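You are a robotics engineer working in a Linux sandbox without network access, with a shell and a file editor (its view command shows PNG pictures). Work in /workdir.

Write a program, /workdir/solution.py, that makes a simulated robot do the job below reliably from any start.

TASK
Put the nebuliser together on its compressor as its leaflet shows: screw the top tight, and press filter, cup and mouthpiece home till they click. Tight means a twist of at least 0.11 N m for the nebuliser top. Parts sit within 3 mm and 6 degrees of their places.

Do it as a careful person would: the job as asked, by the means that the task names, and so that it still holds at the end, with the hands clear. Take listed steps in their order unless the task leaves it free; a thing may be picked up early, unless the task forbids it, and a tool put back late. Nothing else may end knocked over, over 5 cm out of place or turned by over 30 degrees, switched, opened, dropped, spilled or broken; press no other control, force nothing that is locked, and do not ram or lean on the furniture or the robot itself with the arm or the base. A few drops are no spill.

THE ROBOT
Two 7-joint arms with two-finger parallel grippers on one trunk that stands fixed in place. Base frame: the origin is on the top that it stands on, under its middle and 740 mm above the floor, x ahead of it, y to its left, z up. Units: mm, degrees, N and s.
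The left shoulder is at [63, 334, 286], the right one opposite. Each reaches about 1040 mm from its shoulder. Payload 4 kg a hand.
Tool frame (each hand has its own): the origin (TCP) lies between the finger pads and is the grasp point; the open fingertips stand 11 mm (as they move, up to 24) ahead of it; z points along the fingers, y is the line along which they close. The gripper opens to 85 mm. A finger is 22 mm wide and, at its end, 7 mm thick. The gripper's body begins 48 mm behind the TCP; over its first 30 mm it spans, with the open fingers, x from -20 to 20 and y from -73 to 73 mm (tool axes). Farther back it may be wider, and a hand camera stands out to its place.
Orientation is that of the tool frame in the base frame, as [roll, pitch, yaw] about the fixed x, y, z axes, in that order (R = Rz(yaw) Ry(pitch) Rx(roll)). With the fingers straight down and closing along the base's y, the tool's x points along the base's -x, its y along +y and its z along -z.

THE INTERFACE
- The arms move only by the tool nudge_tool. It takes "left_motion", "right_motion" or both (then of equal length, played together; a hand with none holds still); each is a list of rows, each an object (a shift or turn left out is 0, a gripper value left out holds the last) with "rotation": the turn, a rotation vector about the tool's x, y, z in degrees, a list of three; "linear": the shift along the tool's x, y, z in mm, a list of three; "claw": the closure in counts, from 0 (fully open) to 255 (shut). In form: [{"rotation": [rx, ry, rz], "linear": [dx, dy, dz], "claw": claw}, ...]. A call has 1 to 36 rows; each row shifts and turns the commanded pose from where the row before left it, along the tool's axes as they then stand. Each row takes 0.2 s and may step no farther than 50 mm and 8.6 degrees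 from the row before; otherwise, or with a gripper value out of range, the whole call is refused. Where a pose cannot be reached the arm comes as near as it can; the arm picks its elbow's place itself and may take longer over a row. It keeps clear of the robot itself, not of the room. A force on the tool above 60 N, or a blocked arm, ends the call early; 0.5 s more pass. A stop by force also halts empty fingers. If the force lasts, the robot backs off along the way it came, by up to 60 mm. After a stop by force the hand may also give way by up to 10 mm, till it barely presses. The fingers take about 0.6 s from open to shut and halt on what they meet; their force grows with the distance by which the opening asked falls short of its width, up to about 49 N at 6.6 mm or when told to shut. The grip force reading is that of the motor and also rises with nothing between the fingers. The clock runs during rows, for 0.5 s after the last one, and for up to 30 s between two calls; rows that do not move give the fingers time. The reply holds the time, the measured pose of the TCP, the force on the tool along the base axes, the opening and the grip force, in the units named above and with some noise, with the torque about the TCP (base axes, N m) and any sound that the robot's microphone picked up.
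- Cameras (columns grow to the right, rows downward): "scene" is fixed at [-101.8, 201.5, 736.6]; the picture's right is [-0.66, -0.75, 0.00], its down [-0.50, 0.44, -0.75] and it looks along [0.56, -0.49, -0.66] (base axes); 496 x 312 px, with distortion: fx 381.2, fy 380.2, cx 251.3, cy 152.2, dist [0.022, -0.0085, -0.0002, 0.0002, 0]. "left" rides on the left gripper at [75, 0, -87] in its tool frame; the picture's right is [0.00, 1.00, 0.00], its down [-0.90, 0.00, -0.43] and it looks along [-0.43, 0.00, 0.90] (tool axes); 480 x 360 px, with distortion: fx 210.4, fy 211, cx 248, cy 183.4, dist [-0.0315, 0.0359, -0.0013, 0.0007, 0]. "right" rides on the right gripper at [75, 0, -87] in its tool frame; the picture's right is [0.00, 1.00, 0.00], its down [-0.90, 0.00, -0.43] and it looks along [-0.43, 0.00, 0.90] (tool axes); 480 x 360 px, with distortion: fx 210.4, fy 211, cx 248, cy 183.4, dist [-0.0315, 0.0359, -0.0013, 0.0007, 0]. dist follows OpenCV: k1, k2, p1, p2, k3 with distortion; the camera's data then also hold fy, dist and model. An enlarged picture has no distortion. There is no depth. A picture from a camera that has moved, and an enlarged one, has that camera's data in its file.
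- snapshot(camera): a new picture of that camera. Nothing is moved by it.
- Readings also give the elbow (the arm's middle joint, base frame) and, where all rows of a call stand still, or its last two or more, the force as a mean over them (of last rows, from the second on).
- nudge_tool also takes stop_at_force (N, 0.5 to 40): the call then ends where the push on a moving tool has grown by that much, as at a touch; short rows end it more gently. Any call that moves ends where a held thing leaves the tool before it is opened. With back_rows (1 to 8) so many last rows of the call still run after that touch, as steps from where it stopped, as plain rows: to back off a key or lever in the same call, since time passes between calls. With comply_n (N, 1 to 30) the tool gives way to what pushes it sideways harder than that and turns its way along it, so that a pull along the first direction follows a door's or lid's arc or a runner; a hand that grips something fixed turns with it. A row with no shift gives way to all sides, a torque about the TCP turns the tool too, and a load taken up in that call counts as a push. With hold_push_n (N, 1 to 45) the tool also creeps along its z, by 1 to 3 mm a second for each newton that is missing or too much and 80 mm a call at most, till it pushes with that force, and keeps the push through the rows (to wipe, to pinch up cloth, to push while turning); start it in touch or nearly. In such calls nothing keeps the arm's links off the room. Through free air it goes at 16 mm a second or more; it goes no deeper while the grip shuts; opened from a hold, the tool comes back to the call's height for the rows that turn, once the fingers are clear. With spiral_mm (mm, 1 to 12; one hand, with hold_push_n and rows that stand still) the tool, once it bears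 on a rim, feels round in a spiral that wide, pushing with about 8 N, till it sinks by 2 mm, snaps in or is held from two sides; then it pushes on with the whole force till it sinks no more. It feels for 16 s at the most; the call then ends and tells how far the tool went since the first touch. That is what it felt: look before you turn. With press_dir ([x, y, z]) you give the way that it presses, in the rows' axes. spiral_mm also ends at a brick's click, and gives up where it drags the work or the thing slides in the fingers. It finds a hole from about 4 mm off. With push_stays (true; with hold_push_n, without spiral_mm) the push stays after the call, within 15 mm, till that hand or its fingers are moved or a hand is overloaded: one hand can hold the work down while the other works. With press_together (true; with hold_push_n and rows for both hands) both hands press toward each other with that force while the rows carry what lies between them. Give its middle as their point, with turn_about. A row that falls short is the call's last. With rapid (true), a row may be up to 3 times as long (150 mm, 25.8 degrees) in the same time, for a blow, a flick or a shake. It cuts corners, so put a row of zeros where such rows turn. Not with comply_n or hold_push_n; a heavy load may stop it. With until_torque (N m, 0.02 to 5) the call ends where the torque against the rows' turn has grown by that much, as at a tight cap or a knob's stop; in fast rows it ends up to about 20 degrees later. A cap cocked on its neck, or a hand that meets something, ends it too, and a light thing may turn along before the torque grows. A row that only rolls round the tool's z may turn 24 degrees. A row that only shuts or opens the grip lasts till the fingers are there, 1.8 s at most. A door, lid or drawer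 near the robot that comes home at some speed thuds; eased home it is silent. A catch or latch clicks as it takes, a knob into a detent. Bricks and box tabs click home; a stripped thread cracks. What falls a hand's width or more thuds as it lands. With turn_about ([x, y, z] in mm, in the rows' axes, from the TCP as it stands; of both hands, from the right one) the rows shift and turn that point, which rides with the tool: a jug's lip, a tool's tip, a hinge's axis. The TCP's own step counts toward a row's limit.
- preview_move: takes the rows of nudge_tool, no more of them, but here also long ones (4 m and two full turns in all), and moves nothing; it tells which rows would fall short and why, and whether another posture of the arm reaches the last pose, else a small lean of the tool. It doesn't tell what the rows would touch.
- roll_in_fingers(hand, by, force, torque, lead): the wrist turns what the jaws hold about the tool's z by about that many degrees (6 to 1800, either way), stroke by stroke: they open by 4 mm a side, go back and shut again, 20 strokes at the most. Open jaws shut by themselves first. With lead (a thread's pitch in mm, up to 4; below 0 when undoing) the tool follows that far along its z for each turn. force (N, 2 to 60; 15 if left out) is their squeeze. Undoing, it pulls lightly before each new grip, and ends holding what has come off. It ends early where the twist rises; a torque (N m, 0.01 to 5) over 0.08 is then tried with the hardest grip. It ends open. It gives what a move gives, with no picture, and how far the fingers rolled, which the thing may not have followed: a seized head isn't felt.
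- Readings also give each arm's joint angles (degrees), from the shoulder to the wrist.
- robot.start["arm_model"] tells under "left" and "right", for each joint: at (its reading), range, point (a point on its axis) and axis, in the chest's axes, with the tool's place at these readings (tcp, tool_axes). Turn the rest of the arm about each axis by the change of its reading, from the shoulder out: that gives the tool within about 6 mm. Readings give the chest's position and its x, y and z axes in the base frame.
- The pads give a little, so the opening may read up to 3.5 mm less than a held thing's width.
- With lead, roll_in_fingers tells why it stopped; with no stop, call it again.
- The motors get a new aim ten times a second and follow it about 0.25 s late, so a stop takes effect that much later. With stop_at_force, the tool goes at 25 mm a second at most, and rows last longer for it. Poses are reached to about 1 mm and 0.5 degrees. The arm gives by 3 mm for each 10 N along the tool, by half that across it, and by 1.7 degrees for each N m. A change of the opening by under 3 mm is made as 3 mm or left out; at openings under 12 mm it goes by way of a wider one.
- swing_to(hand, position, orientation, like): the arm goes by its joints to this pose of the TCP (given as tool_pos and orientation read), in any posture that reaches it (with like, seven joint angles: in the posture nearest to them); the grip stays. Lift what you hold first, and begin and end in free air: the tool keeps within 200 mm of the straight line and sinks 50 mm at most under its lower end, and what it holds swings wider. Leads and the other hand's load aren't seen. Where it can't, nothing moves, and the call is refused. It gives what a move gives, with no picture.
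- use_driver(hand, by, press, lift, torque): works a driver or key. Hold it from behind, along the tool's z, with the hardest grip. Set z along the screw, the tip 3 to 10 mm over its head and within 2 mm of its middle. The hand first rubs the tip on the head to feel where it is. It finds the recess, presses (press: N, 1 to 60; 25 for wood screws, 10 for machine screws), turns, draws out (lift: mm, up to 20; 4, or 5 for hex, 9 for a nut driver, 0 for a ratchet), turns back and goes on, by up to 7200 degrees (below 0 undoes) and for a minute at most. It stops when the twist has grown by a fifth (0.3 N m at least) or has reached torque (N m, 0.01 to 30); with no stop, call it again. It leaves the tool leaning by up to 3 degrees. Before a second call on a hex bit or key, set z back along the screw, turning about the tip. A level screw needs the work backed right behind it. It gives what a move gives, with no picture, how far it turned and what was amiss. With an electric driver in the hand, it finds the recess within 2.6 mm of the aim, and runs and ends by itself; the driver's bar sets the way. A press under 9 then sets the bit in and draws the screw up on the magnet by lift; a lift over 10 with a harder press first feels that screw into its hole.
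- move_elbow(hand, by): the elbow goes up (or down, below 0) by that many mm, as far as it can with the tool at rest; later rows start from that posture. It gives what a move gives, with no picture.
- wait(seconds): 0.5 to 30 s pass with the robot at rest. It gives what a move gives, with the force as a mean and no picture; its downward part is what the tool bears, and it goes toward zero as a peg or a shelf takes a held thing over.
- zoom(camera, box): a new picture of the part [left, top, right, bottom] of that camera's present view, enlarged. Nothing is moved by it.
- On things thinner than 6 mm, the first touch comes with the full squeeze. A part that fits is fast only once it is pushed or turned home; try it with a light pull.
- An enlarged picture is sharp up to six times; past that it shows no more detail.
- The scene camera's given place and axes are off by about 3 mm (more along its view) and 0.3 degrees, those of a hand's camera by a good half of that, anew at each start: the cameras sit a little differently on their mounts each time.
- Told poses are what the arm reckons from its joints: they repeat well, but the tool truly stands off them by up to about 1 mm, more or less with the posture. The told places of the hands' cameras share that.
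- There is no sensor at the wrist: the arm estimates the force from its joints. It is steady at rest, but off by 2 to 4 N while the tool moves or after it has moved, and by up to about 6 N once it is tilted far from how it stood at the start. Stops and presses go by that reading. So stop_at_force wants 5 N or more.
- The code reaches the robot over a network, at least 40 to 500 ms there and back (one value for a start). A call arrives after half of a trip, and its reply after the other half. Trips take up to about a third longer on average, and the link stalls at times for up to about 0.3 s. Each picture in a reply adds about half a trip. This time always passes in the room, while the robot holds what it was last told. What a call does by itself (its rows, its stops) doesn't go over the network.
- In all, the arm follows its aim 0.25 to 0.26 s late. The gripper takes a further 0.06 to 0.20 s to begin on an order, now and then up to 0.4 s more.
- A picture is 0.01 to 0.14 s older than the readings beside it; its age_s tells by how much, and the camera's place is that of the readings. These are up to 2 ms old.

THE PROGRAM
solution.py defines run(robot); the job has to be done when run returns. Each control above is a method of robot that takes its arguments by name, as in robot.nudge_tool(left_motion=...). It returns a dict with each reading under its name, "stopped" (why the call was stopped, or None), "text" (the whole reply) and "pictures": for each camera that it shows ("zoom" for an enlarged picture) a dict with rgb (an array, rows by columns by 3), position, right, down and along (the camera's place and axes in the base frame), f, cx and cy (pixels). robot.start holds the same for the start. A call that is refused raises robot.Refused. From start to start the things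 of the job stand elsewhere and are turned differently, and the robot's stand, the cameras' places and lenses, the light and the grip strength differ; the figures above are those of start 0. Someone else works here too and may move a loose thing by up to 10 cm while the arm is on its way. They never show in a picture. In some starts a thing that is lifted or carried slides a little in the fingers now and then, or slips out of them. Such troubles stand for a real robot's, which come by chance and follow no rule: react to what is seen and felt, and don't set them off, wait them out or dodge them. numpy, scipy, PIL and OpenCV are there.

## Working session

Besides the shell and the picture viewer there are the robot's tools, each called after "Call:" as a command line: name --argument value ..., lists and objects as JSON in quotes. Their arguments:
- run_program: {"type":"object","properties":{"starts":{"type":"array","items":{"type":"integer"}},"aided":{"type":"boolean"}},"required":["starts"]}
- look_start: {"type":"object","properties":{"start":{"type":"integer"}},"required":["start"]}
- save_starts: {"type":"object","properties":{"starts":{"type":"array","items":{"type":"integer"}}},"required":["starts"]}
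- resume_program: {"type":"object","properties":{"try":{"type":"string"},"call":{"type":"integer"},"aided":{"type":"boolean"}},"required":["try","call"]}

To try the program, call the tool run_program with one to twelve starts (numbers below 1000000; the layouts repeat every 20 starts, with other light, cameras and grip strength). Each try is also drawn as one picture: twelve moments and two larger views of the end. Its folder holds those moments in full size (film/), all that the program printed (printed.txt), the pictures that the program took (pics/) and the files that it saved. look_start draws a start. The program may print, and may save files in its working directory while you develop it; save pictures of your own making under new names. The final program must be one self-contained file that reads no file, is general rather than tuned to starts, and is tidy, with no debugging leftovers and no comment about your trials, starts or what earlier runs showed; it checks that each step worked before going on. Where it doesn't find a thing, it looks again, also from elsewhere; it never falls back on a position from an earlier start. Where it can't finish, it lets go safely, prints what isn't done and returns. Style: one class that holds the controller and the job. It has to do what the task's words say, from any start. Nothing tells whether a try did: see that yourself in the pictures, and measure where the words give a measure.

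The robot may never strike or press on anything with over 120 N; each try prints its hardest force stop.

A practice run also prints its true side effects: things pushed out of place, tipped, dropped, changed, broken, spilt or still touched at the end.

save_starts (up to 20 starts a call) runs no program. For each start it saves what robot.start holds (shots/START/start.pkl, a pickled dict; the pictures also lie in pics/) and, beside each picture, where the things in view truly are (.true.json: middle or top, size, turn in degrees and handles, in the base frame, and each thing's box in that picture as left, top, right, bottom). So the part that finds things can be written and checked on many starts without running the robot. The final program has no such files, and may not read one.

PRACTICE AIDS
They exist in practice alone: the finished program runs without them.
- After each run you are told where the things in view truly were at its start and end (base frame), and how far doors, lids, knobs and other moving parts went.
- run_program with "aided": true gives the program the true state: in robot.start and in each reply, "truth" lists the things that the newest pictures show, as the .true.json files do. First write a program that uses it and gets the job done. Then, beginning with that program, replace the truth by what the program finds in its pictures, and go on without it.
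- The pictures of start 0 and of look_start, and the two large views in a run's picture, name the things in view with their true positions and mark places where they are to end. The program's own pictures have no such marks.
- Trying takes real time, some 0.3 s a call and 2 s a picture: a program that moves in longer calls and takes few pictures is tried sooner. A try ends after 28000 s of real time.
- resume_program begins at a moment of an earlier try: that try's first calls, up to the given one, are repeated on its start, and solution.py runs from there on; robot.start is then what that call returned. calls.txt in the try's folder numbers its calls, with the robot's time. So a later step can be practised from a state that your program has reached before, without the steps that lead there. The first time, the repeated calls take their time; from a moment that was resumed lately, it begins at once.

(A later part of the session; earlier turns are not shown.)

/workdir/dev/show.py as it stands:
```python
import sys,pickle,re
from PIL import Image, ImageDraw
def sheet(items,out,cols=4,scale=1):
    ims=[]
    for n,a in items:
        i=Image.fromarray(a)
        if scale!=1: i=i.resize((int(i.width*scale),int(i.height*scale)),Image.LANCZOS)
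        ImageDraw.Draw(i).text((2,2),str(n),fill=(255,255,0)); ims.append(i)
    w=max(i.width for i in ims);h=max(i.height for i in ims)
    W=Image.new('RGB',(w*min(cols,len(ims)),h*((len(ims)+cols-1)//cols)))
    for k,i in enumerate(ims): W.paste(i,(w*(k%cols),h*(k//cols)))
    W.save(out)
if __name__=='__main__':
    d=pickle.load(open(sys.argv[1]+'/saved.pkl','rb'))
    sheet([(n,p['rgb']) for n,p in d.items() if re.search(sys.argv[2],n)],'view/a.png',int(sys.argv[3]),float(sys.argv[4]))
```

Call:
run_program --starts '[20,21,22,25,26,29,30,32,33,35,37,38]' --aided true

```text
start 20: the program ran to its end; ended at 18 s after 22 calls; force stops 0; side effects: none; picture: runs/009_start20/film.png
truly, at the start (base frame, mm): nebuliser compressor middle [290.0, -84.0, 46.0], turned 175.0 degrees; green baffle middle [149.0, -197.0, 28.0], turned -155.0 degrees; yellow air filter middle [387.0, -247.0, 11.0], turned 34.0 degrees; medicine cup middle [245.0, -399.0, 19.0], turned 28.0 degrees; nebuliser top middle [296.0, -324.0, 23.0], turned -173.0 degrees; white mouthpiece middle [311.0, -236.0, 13.0], turned 115.0 degrees; nebuliser leaflet middle [560.0, -161.0, 133.0], turned -95.0 degrees; yellow pot lid middle [350.0, 57.0, 6.0], turned -65.0 degrees; teal pot lid middle [419.0, 133.0, 6.0], turned -54.0 degrees; red pot lid middle [348.0, 132.0, 6.0], turned -76.0 degrees; blue pot lid middle [273.0, 58.0, 6.0], turned -87.0 degrees; purple pot lid middle [272.0, 131.0, 6.0], turned -98.0 degrees; orange pot lid middle [204.0, 59.0, 6.0], turned -109.0 degrees
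truly, at the end (base frame, mm): nebuliser compressor middle [290.0, -84.0, 46.0], turned 175.0 degrees; green baffle middle [149.0, -197.0, 28.0], turned -155.0 degrees; yellow air filter middle [387.0, -247.0, 11.0], turned 34.0 degrees; medicine cup middle [245.0, -399.0, 19.0], turned 28.0 degrees; nebuliser top middle [296.0, -324.0, 23.0], turned -173.0 degrees; white mouthpiece middle [311.0, -236.0, 13.0], turned 115.0 degrees; nebuliser leaflet middle [560.0, -161.0, 133.0], turned -95.0 degrees; carousel leaflet middle [577.0, 330.0, 133.0], turned -90.0 degrees; carousel base middle [308.0, 290.0, 41.0], turned -90.0 degrees

start 21: the program ran to its end; ended at 21 s after 22 calls; force stops 0; side effects: none; picture: runs/009_start21/film.png
truly, at the start (base frame, mm): nebuliser compressor middle [356.0, -196.0, 46.0], turned 30.0 degrees; green baffle middle [203.0, -327.0, 28.0], turned 86.0 degrees; yellow air filter middle [424.0, -373.0, 11.0], turned -34.0 degrees; medicine cup middle [149.0, -76.0, 19.0], turned -90.0 degrees; nebuliser top middle [183.0, -186.0, 23.0], turned 21.0 degrees; white mouthpiece middle [223.0, -110.0, 13.0], turned 88.0 degrees; yellow pot lid middle [400.0, 7.0, 6.0], turned -65.0 degrees; blue pot lid middle [323.0, 8.0, 6.0], turned -87.0 degrees; teal pot lid middle [469.0, 83.0, 6.0], turned -54.0 degrees; red pot lid middle [398.0, 82.0, 6.0], turned -76.0 degrees; nebuliser leaflet middle [612.0, -285.0, 133.0], turned -91.0 degrees; purple pot lid middle [322.0, 81.0, 6.0], turned -98.0 degrees; orange pot lid middle [254.0, 9.0, 6.0], turned -109.0 degrees; green pot lid middle [256.0, 80.0, 6.0], turned -120.0 degrees; carousel base middle [358.0, 240.0, 41.0], turned -90.0 degrees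; carousel leaflet middle [627.0, 280.0, 133.0], turned -90.0 degrees
truly, at the end (base frame, mm): nebuliser compressor middle [356.0, -196.0, 46.0], turned 30.0 degrees; green baffle middle [203.0, -327.0, 28.0], turned 86.0 degrees; yellow air filter middle [424.0, -373.0, 11.0], turned -34.0 degrees; medicine cup middle [149.0, -76.0, 19.0], turned -90.0 degrees; nebuliser top middle [183.0, -186.0, 23.0], turned 21.0 degrees; white mouthpiece middle [223.0, -110.0, 13.0], turned 88.0 degrees; nebuliser leaflet middle [612.0, -285.0, 133.0], turned -91.0 degrees; carousel base middle [358.0, 240.0, 41.0], turned -90.0 degrees; carousel leaflet middle [627.0, 280.0, 133.0], turned -90.0 degrees; grey locking disc middle [318.0, 580.0, 9.0], turned -90.0 degrees

start 22: the program ran to its end; ended at 28 s after 22 calls; force stops 0; side effects: none; picture: runs/009_start22/film.png
truly, at the start (base frame, mm): nebuliser compressor middle [360.0, -162.0, 46.0], turned 139.0 degrees; green baffle middle [293.0, -12.0, 28.0], turned -161.0 degrees; yellow air filter middle [254.0, -370.0, 11.0], turned 117.0 degrees; medicine cup middle [195.0, -113.0, 19.0], turned -146.0 degrees; nebuliser top middle [210.0, -250.0, 23.0], turned 50.0 degrees; white mouthpiece middle [353.0, -379.0, 13.0], turned 137.0 degrees; nebuliser leaflet middle [577.0, -210.0, 133.0], turned -90.0 degrees; yellow pot lid middle [350.0, 57.0, 6.0], turned -65.0 degrees; teal pot lid middle [419.0, 133.0, 6.0], turned -54.0 degrees; red pot lid middle [348.0, 132.0, 6.0], turned -76.0 degrees; blue pot lid middle [273.0, 58.0, 6.0], turned -87.0 degrees
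truly, at the end (base frame, mm): nebuliser compressor middle [360.0, -162.0, 46.0], turned 139.0 degrees; green baffle middle [293.0, -12.0, 28.0], turned -161.0 degrees; yellow air filter middle [254.0, -370.0, 11.0], turned 117.0 degrees; medicine cup middle [195.0, -113.0, 19.0], turned -146.0 degrees; nebuliser top middle [210.0, -250.0, 23.0], turned 50.0 degrees; white mouthpiece middle [353.0, -379.0, 13.0], turned 137.0 degrees; nebuliser leaflet middle [577.0, -210.0, 133.0], turned -90.0 degrees; carousel leaflet middle [577.0, 330.0, 133.0], turned -90.0 degrees; carousel base middle [308.0, 290.0, 41.0], turned -90.0 degrees

start 25: the program ran to its end; ended at 20 s after 22 calls; force stops 0; side effects: none; picture: runs/009_start25/film.png
truly, at the start (base frame, mm): nebuliser compressor middle [323.0, -256.0, 46.0], turned -89.0 degrees; green baffle middle [179.0, -305.0, 28.0], turned 127.0 degrees; yellow air filter middle [188.0, -135.0, 11.0], turned -19.0 degrees; medicine cup middle [199.0, -32.0, 19.0], turned -124.0 degrees; nebuliser top middle [310.0, -92.0, 23.0], turned 74.0 degrees; white mouthpiece middle [203.0, -384.0, 13.0], turned -118.0 degrees; nebuliser leaflet middle [549.0, -226.0, 133.0], turned -90.0 degrees; yellow pot lid middle [350.0, 57.0, 6.0], turned -65.0 degrees; teal pot lid middle [419.0, 133.0, 6.0], turned -54.0 degrees; blue pot lid middle [273.0, 58.0, 6.0], turned -87.0 degrees; red pot lid middle [348.0, 132.0, 6.0], turned -76.0 degrees
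truly, at the end (base frame, mm): nebuliser compressor middle [323.0, -256.0, 46.0], turned -89.0 degrees; green baffle middle [179.0, -305.0, 28.0], turned 127.0 degrees; yellow air filter middle [188.0, -135.0, 11.0], turned -19.0 degrees; medicine cup middle [199.0, -32.0, 19.0], turned -124.0 degrees; nebuliser top middle [310.0, -92.0, 23.0], turned 74.0 degrees; white mouthpiece middle [203.0, -384.0, 13.0], turned -118.0 degrees; nebuliser leaflet middle [549.0, -226.0, 133.0], turned -90.0 degrees; carousel leaflet middle [577.0, 330.0, 133.0], turned -90.0 degrees; carousel base middle [308.0, 290.0, 41.0], turned -90.0 degrees

start 26: the program ran to its end; ended at 21 s after 22 calls; force stops 0; side effects: none; picture: runs/009_start26/film.png
truly, at the start (base frame, mm): nebuliser compressor middle [305.0, -91.0, 46.0], turned -9.0 degrees; green baffle middle [203.0, -252.0, 28.0], turned -132.0 degrees; yellow air filter middle [382.0, -258.0, 11.0], turned 121.0 degrees; medicine cup middle [244.0, -393.0, 19.0], turned 40.0 degrees; nebuliser top middle [167.0, -387.0, 23.0], turned 112.0 degrees; white mouthpiece middle [298.0, -215.0, 13.0], turned 100.0 degrees; nebuliser leaflet middle [537.0, -141.0, 133.0], turned -90.0 degrees; yellow pot lid middle [350.0, 57.0, 6.0], turned -65.0 degrees; teal pot lid middle [419.0, 133.0, 6.0], turned -54.0 degrees; red pot lid middle [348.0, 132.0, 6.0], turned -76.0 degrees; blue pot lid middle [273.0, 58.0, 6.0], turned -87.0 degrees; purple pot lid middle [272.0, 131.0, 6.0], turned -98.0 degrees
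truly, at the end (base frame, mm): nebuliser compressor middle [305.0, -91.0, 46.0], turned -9.0 degrees; green baffle middle [203.0, -252.0, 28.0], turned -132.0 degrees; yellow air filter middle [382.0, -258.0, 11.0], turned 121.0 degrees; medicine cup middle [244.0, -393.0, 19.0], turned 40.0 degrees; nebuliser top middle [167.0, -387.0, 23.0], turned 112.0 degrees; white mouthpiece middle [298.0, -215.0, 13.0], turned 100.0 degrees; nebuliser leaflet middle [537.0, -141.0, 133.0], turned -90.0 degrees; carousel leaflet middle [577.0, 330.0, 133.0], turned -90.0 degrees; carousel base middle [308.0, 290.0, 41.0], turned -90.0 degrees; yellow pot lid middle [350.0, 57.0, 6.0], turned -65.0 degrees

start 29: the program ran to its end; ended at 20 s after 22 calls; force stops 0; side effects: none; picture: runs/009_start29/film.png
truly, at the start (base frame, mm): nebuliser compressor middle [374.0, -94.0, 46.0], turned -80.0 degrees; green baffle middle [364.0, -287.0, 28.0], turned 105.0 degrees; yellow air filter middle [266.0, -217.0, 11.0], turned -167.0 degrees; medicine cup middle [173.0, -354.0, 19.0], turned -12.0 degrees; nebuliser top middle [166.0, -289.0, 23.0], turned 100.0 degrees; white mouthpiece middle [203.0, -141.0, 13.0], turned 89.0 degrees; nebuliser leaflet middle [571.0, -211.0, 133.0], turned -92.0 degrees; yellow pot lid middle [350.0, 57.0, 6.0], turned -65.0 degrees; teal pot lid middle [419.0, 133.0, 6.0], turned -54.0 degrees; red pot lid middle [348.0, 132.0, 6.0], turned -76.0 degrees; blue pot lid middle [273.0, 58.0, 6.0], turned -87.0 degrees; purple pot lid middle [272.0, 131.0, 6.0], turned -98.0 degrees
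truly, at the end (base frame, mm): nebuliser compressor middle [374.0, -94.0, 46.0], turned -80.0 degrees; green baffle middle [364.0, -287.0, 28.0], turned 105.0 degrees; yellow air filter middle [266.0, -217.0, 11.0], turned -167.0 degrees; medicine cup middle [173.0, -354.0, 19.0], turned -12.0 degrees; nebuliser top middle [166.0, -289.0, 23.0], turned 100.0 degrees; white mouthpiece middle [203.0, -141.0, 13.0], turned 89.0 degrees; nebuliser leaflet middle [571.0, -211.0, 133.0], turned -92.0 degrees; carousel leaflet middle [577.0, 330.0, 133.0], turned -90.0 degrees; carousel base middle [308.0, 290.0, 41.0], turned -90.0 degrees

start 30: the program ran to its end; ended at 24 s after 22 calls; force stops 0; side effects: none; picture: runs/009_start30/film.png
truly, at the start (base frame, mm): nebuliser compressor middle [438.0, -154.0, 46.0], turned -90.0 degrees; green baffle middle [301.0, -23.0, 28.0], turned 91.0 degrees; yellow air filter middle [409.0, -319.0, 11.0], turned 71.0 degrees; medicine cup middle [292.0, -222.0, 19.0], turned -33.0 degrees; nebuliser top middle [240.0, -348.0, 23.0], turned 9.0 degrees; white mouthpiece middle [247.0, -117.0, 13.0], turned -126.0 degrees; nebuliser leaflet middle [621.0, -233.0, 133.0], turned -89.0 degrees; yellow pot lid middle [400.0, 57.0, 6.0], turned -65.0 degrees; blue pot lid middle [323.0, 58.0, 6.0], turned -87.0 degrees; teal pot lid middle [469.0, 133.0, 6.0], turned -54.0 degrees; red pot lid middle [398.0, 132.0, 6.0], turned -76.0 degrees; orange pot lid middle [254.0, 59.0, 6.0], turned -109.0 degrees; purple pot lid middle [322.0, 131.0, 6.0], turned -98.0 degrees
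truly, at the end (base frame, mm): nebuliser compressor middle [438.0, -154.0, 46.0], turned -90.0 degrees; green baffle middle [301.0, -23.0, 28.0], turned 91.0 degrees; yellow air filter middle [409.0, -319.0, 11.0], turned 71.0 degrees; medicine cup middle [292.0, -222.0, 19.0], turned -33.0 degrees; nebuliser top middle [240.0, -348.0, 23.0], turned 9.0 degrees; white mouthpiece middle [247.0, -117.0, 13.0], turned -126.0 degrees; nebuliser leaflet middle [621.0, -233.0, 133.0], turned -89.0 degrees; carousel base middle [358.0, 290.0, 41.0], turned -90.0 degrees; carousel leaflet middle [627.0, 330.0, 133.0], turned -90.0 degrees

start 32: the program ran to its end; ended at 26 s after 22 calls; force stops 0; side effects: none; picture: runs/009_start32/film.png
truly, at the start (base frame, mm): nebuliser compressor middle [256.0, -78.0, 46.0], turned 4.0 degrees; green baffle middle [263.0, 33.0, 28.0], turned 56.0 degrees; yellow air filter middle [106.0, -176.0, 11.0], turned -85.0 degrees; medicine cup middle [169.0, -243.0, 19.0], turned -13.0 degrees; nebuliser top middle [106.0, -111.0, 23.0], turned -132.0 degrees; white mouthpiece middle [338.0, -252.0, 13.0], turned 170.0 degrees; nebuliser leaflet middle [520.0, -140.0, 133.0], turned -86.0 degrees; yellow pot lid middle [300.0, 107.0, 6.0], turned -65.0 degrees; teal pot lid middle [369.0, 183.0, 6.0], turned -54.0 degrees; red pot lid middle [298.0, 182.0, 6.0], turned -76.0 degrees
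truly, at the end (base frame, mm): nebuliser compressor middle [256.0, -78.0, 46.0], turned 4.0 degrees; green baffle middle [263.0, 33.0, 28.0], turned 56.0 degrees; yellow air filter middle [106.0, -176.0, 11.0], turned -85.0 degrees; medicine cup middle [169.0, -243.0, 19.0], turned -13.0 degrees; nebuliser top middle [106.0, -111.0, 23.0], turned -132.0 degrees; white mouthpiece middle [338.0, -252.0, 13.0], turned 170.0 degrees; nebuliser leaflet middle [520.0, -140.0, 133.0], turned -86.0 degrees; carousel leaflet middle [527.0, 380.0, 133.0], turned -90.0 degrees; carousel base middle [258.0, 340.0, 41.0], turned -90.0 degrees; red pot lid middle [298.0, 182.0, 6.0], turned -76.0 degrees; teal pot lid middle [369.0, 183.0, 6.0], turned -54.0 degrees

start 33: the program ran to its end; ended at 23 s after 22 calls; force stops 0; side effects: none; picture: runs/009_start33/film.png
truly, at the start (base frame, mm): nebuliser compressor middle [408.0, -230.0, 46.0], turned 98.0 degrees; green baffle middle [296.0, -199.0, 28.0], turned -32.0 degrees; yellow air filter middle [441.0, -19.0, 11.0], turned -70.0 degrees; medicine cup middle [198.0, -339.0, 19.0], turned 163.0 degrees; nebuliser top middle [189.0, -118.0, 23.0], turned -91.0 degrees; white mouthpiece middle [278.0, -13.0, 13.0], turned -8.0 degrees; nebuliser leaflet middle [616.0, -133.0, 133.0], turned -91.0 degrees; yellow pot lid middle [400.0, 107.0, 6.0], turned -65.0 degrees; blue pot lid middle [323.0, 108.0, 6.0], turned -87.0 degrees; teal pot lid middle [469.0, 183.0, 6.0], turned -54.0 degrees; red pot lid middle [398.0, 182.0, 6.0], turned -76.0 degrees; purple pot lid middle [322.0, 181.0, 6.0], turned -98.0 degrees; orange pot lid middle [254.0, 109.0, 6.0], turned -109.0 degrees
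truly, at the end (base frame, mm): nebuliser compressor middle [408.0, -230.0, 46.0], turned 98.0 degrees; green baffle middle [296.0, -199.0, 28.0], turned -32.0 degrees; yellow air filter middle [441.0, -19.0, 11.0], turned -70.0 degrees; medicine cup middle [198.0, -339.0, 19.0], turned 163.0 degrees; nebuliser top middle [189.0, -118.0, 23.0], turned -91.0 degrees; white mouthpiece middle [278.0, -13.0, 13.0], turned -8.0 degrees; nebuliser leaflet middle [616.0, -133.0, 133.0], turned -91.0 degrees; carousel base middle [358.0, 340.0, 41.0], turned -90.0 degrees; carousel leaflet middle [627.0, 380.0, 133.0], turned -90.0 degrees; purple pot lid middle [322.0, 181.0, 6.0], turned -98.0 degrees; red pot lid middle [398.0, 182.0, 6.0], turned -76.0 degrees; green pot lid middle [256.0, 180.0, 6.0], turned -120.0 degrees

start 35: the program ran to its end; ended at 22 s after 22 calls; force stops 0; side effects: none; picture: runs/009_start35/film.png
truly, at the start (base frame, mm): nebuliser compressor middle [297.0, -281.0, 46.0], turned -89.0 degrees; green baffle middle [328.0, -160.0, 28.0], turned 16.0 degrees; yellow air filter middle [367.0, -28.0, 11.0], turned -140.0 degrees; medicine cup middle [99.0, -90.0, 19.0], turned -14.0 degrees; nebuliser top middle [240.0, -6.0, 23.0], turned 100.0 degrees; white mouthpiece middle [194.0, -149.0, 13.0], turned 146.0 degrees; nebuliser leaflet middle [512.0, -117.0, 133.0], turned -92.0 degrees; yellow pot lid middle [300.0, 107.0, 6.0], turned -65.0 degrees; teal pot lid middle [369.0, 183.0, 6.0], turned -54.0 degrees; red pot lid middle [298.0, 182.0, 6.0], turned -76.0 degrees
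truly, at the end (base frame, mm): nebuliser compressor middle [297.0, -281.0, 46.0], turned -89.0 degrees; green baffle middle [328.0, -160.0, 28.0], turned 16.0 degrees; yellow air filter middle [367.0, -28.0, 11.0], turned -140.0 degrees; medicine cup middle [99.0, -90.0, 19.0], turned -14.0 degrees; nebuliser top middle [240.0, -6.0, 23.0], turned 100.0 degrees; white mouthpiece middle [194.0, -149.0, 13.0], turned 146.0 degrees; nebuliser leaflet middle [512.0, -117.0, 133.0], turned -92.0 degrees; carousel leaflet middle [527.0, 380.0, 133.0], turned -90.0 degrees; carousel base middle [258.0, 340.0, 41.0], turned -90.0 degrees; red pot lid middle [298.0, 182.0, 6.0], turned -76.0 degrees; teal pot lid middle [369.0, 183.0, 6.0], turned -54.0 degrees

start 37: the program ran to its end; ended at 28 s after 22 calls; force stops 0; side effects: none; picture: runs/009_start37/film.png
truly, at the start (base frame, mm): nebuliser compressor middle [340.0, -98.0, 46.0], turned -92.0 degrees; green baffle middle [192.0, 8.0, 28.0], turned 51.0 degrees; yellow air filter middle [187.0, -91.0, 11.0], turned -3.0 degrees; medicine cup middle [212.0, -255.0, 19.0], turned 32.0 degrees; nebuliser top middle [236.0, -336.0, 23.0], turned -29.0 degrees; white mouthpiece middle [63.0, -230.0, 13.0], turned 156.0 degrees; nebuliser leaflet middle [523.0, -165.0, 133.0], turned -88.0 degrees; yellow pot lid middle [300.0, 107.0, 6.0], turned -65.0 degrees; teal pot lid middle [369.0, 183.0, 6.0], turned -54.0 degrees; red pot lid middle [298.0, 182.0, 6.0], turned -76.0 degrees; blue pot lid middle [223.0, 108.0, 6.0], turned -87.0 degrees
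truly, at the end (base frame, mm): nebuliser compressor middle [340.0, -98.0, 46.0], turned -92.0 degrees; green baffle middle [192.0, 8.0, 28.0], turned 51.0 degrees; yellow air filter middle [187.0, -91.0, 11.0], turned -3.0 degrees; medicine cup middle [212.0, -255.0, 19.0], turned 32.0 degrees; nebuliser top middle [236.0, -336.0, 23.0], turned -29.0 degrees; white mouthpiece middle [63.0, -230.0, 13.0], turned 156.0 degrees; nebuliser leaflet middle [523.0, -165.0, 133.0], turned -88.0 degrees; carousel leaflet middle [527.0, 380.0, 133.0], turned -90.0 degrees; carousel base middle [258.0, 340.0, 41.0], turned -90.0 degrees; red pot lid middle [298.0, 182.0, 6.0], turned -76.0 degrees; teal pot lid middle [369.0, 183.0, 6.0], turned -54.0 degrees

start 38: the program ran to its end; ended at 21 s after 22 calls; force stops 0; side effects: none; picture: runs/009_start38/film.png
truly, at the start (base frame, mm): nebuliser compressor middle [367.0, -307.0, 46.0], turned -52.0 degrees; green baffle middle [258.0, -36.0, 28.0], turned 42.0 degrees; yellow air filter middle [213.0, -249.0, 11.0], turned 133.0 degrees; medicine cup middle [179.0, -8.0, 19.0], turned -37.0 degrees; nebuliser top middle [112.0, -127.0, 23.0], turned 134.0 degrees; white mouthpiece middle [359.0, -107.0, 13.0], turned 41.0 degrees; nebuliser leaflet middle [577.0, -220.0, 133.0], turned -90.0 degrees; yellow pot lid middle [350.0, 57.0, 6.0], turned -65.0 degrees; teal pot lid middle [419.0, 133.0, 6.0], turned -54.0 degrees; blue pot lid middle [273.0, 58.0, 6.0], turned -87.0 degrees; red pot lid middle [348.0, 132.0, 6.0], turned -76.0 degrees
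truly, at the end (base frame, mm): nebuliser compressor middle [367.0, -307.0, 46.0], turned -52.0 degrees; green baffle middle [258.0, -36.0, 28.0], turned 42.0 degrees; yellow air filter middle [213.0, -249.0, 11.0], turned 133.0 degrees; medicine cup middle [179.0, -8.0, 19.0], turned -37.0 degrees; nebuliser top middle [112.0, -127.0, 23.0], turned 134.0 degrees; white mouthpiece middle [359.0, -107.0, 13.0], turned 41.0 degrees; nebuliser leaflet middle [577.0, -220.0, 133.0], turned -90.0 degrees; carousel leaflet middle [577.0, 330.0, 133.0], turned -90.0 degrees; carousel base middle [308.0, 290.0, 41.0], turned -90.0 degrees
```

```bash
cd /workdir
python3 - <<'E'
import sys,glob,pickle; sys.path.insert(0,'dev')
from show import sheet
R=sorted(glob.glob('runs/009_*')); D=[(r[-2:],pickle.load(open(r+'/saved.pkl','rb'))) for r in R]
sheet([(n,d['leaf']['rgb']) for n,d in D],'view/a.png',6,0.5)
sheet([(n,d[w]['rgb']) for n,d in D for w in ('wide0',)],'view/b.png',4,0.8)
E
```

```text
(no output)
```

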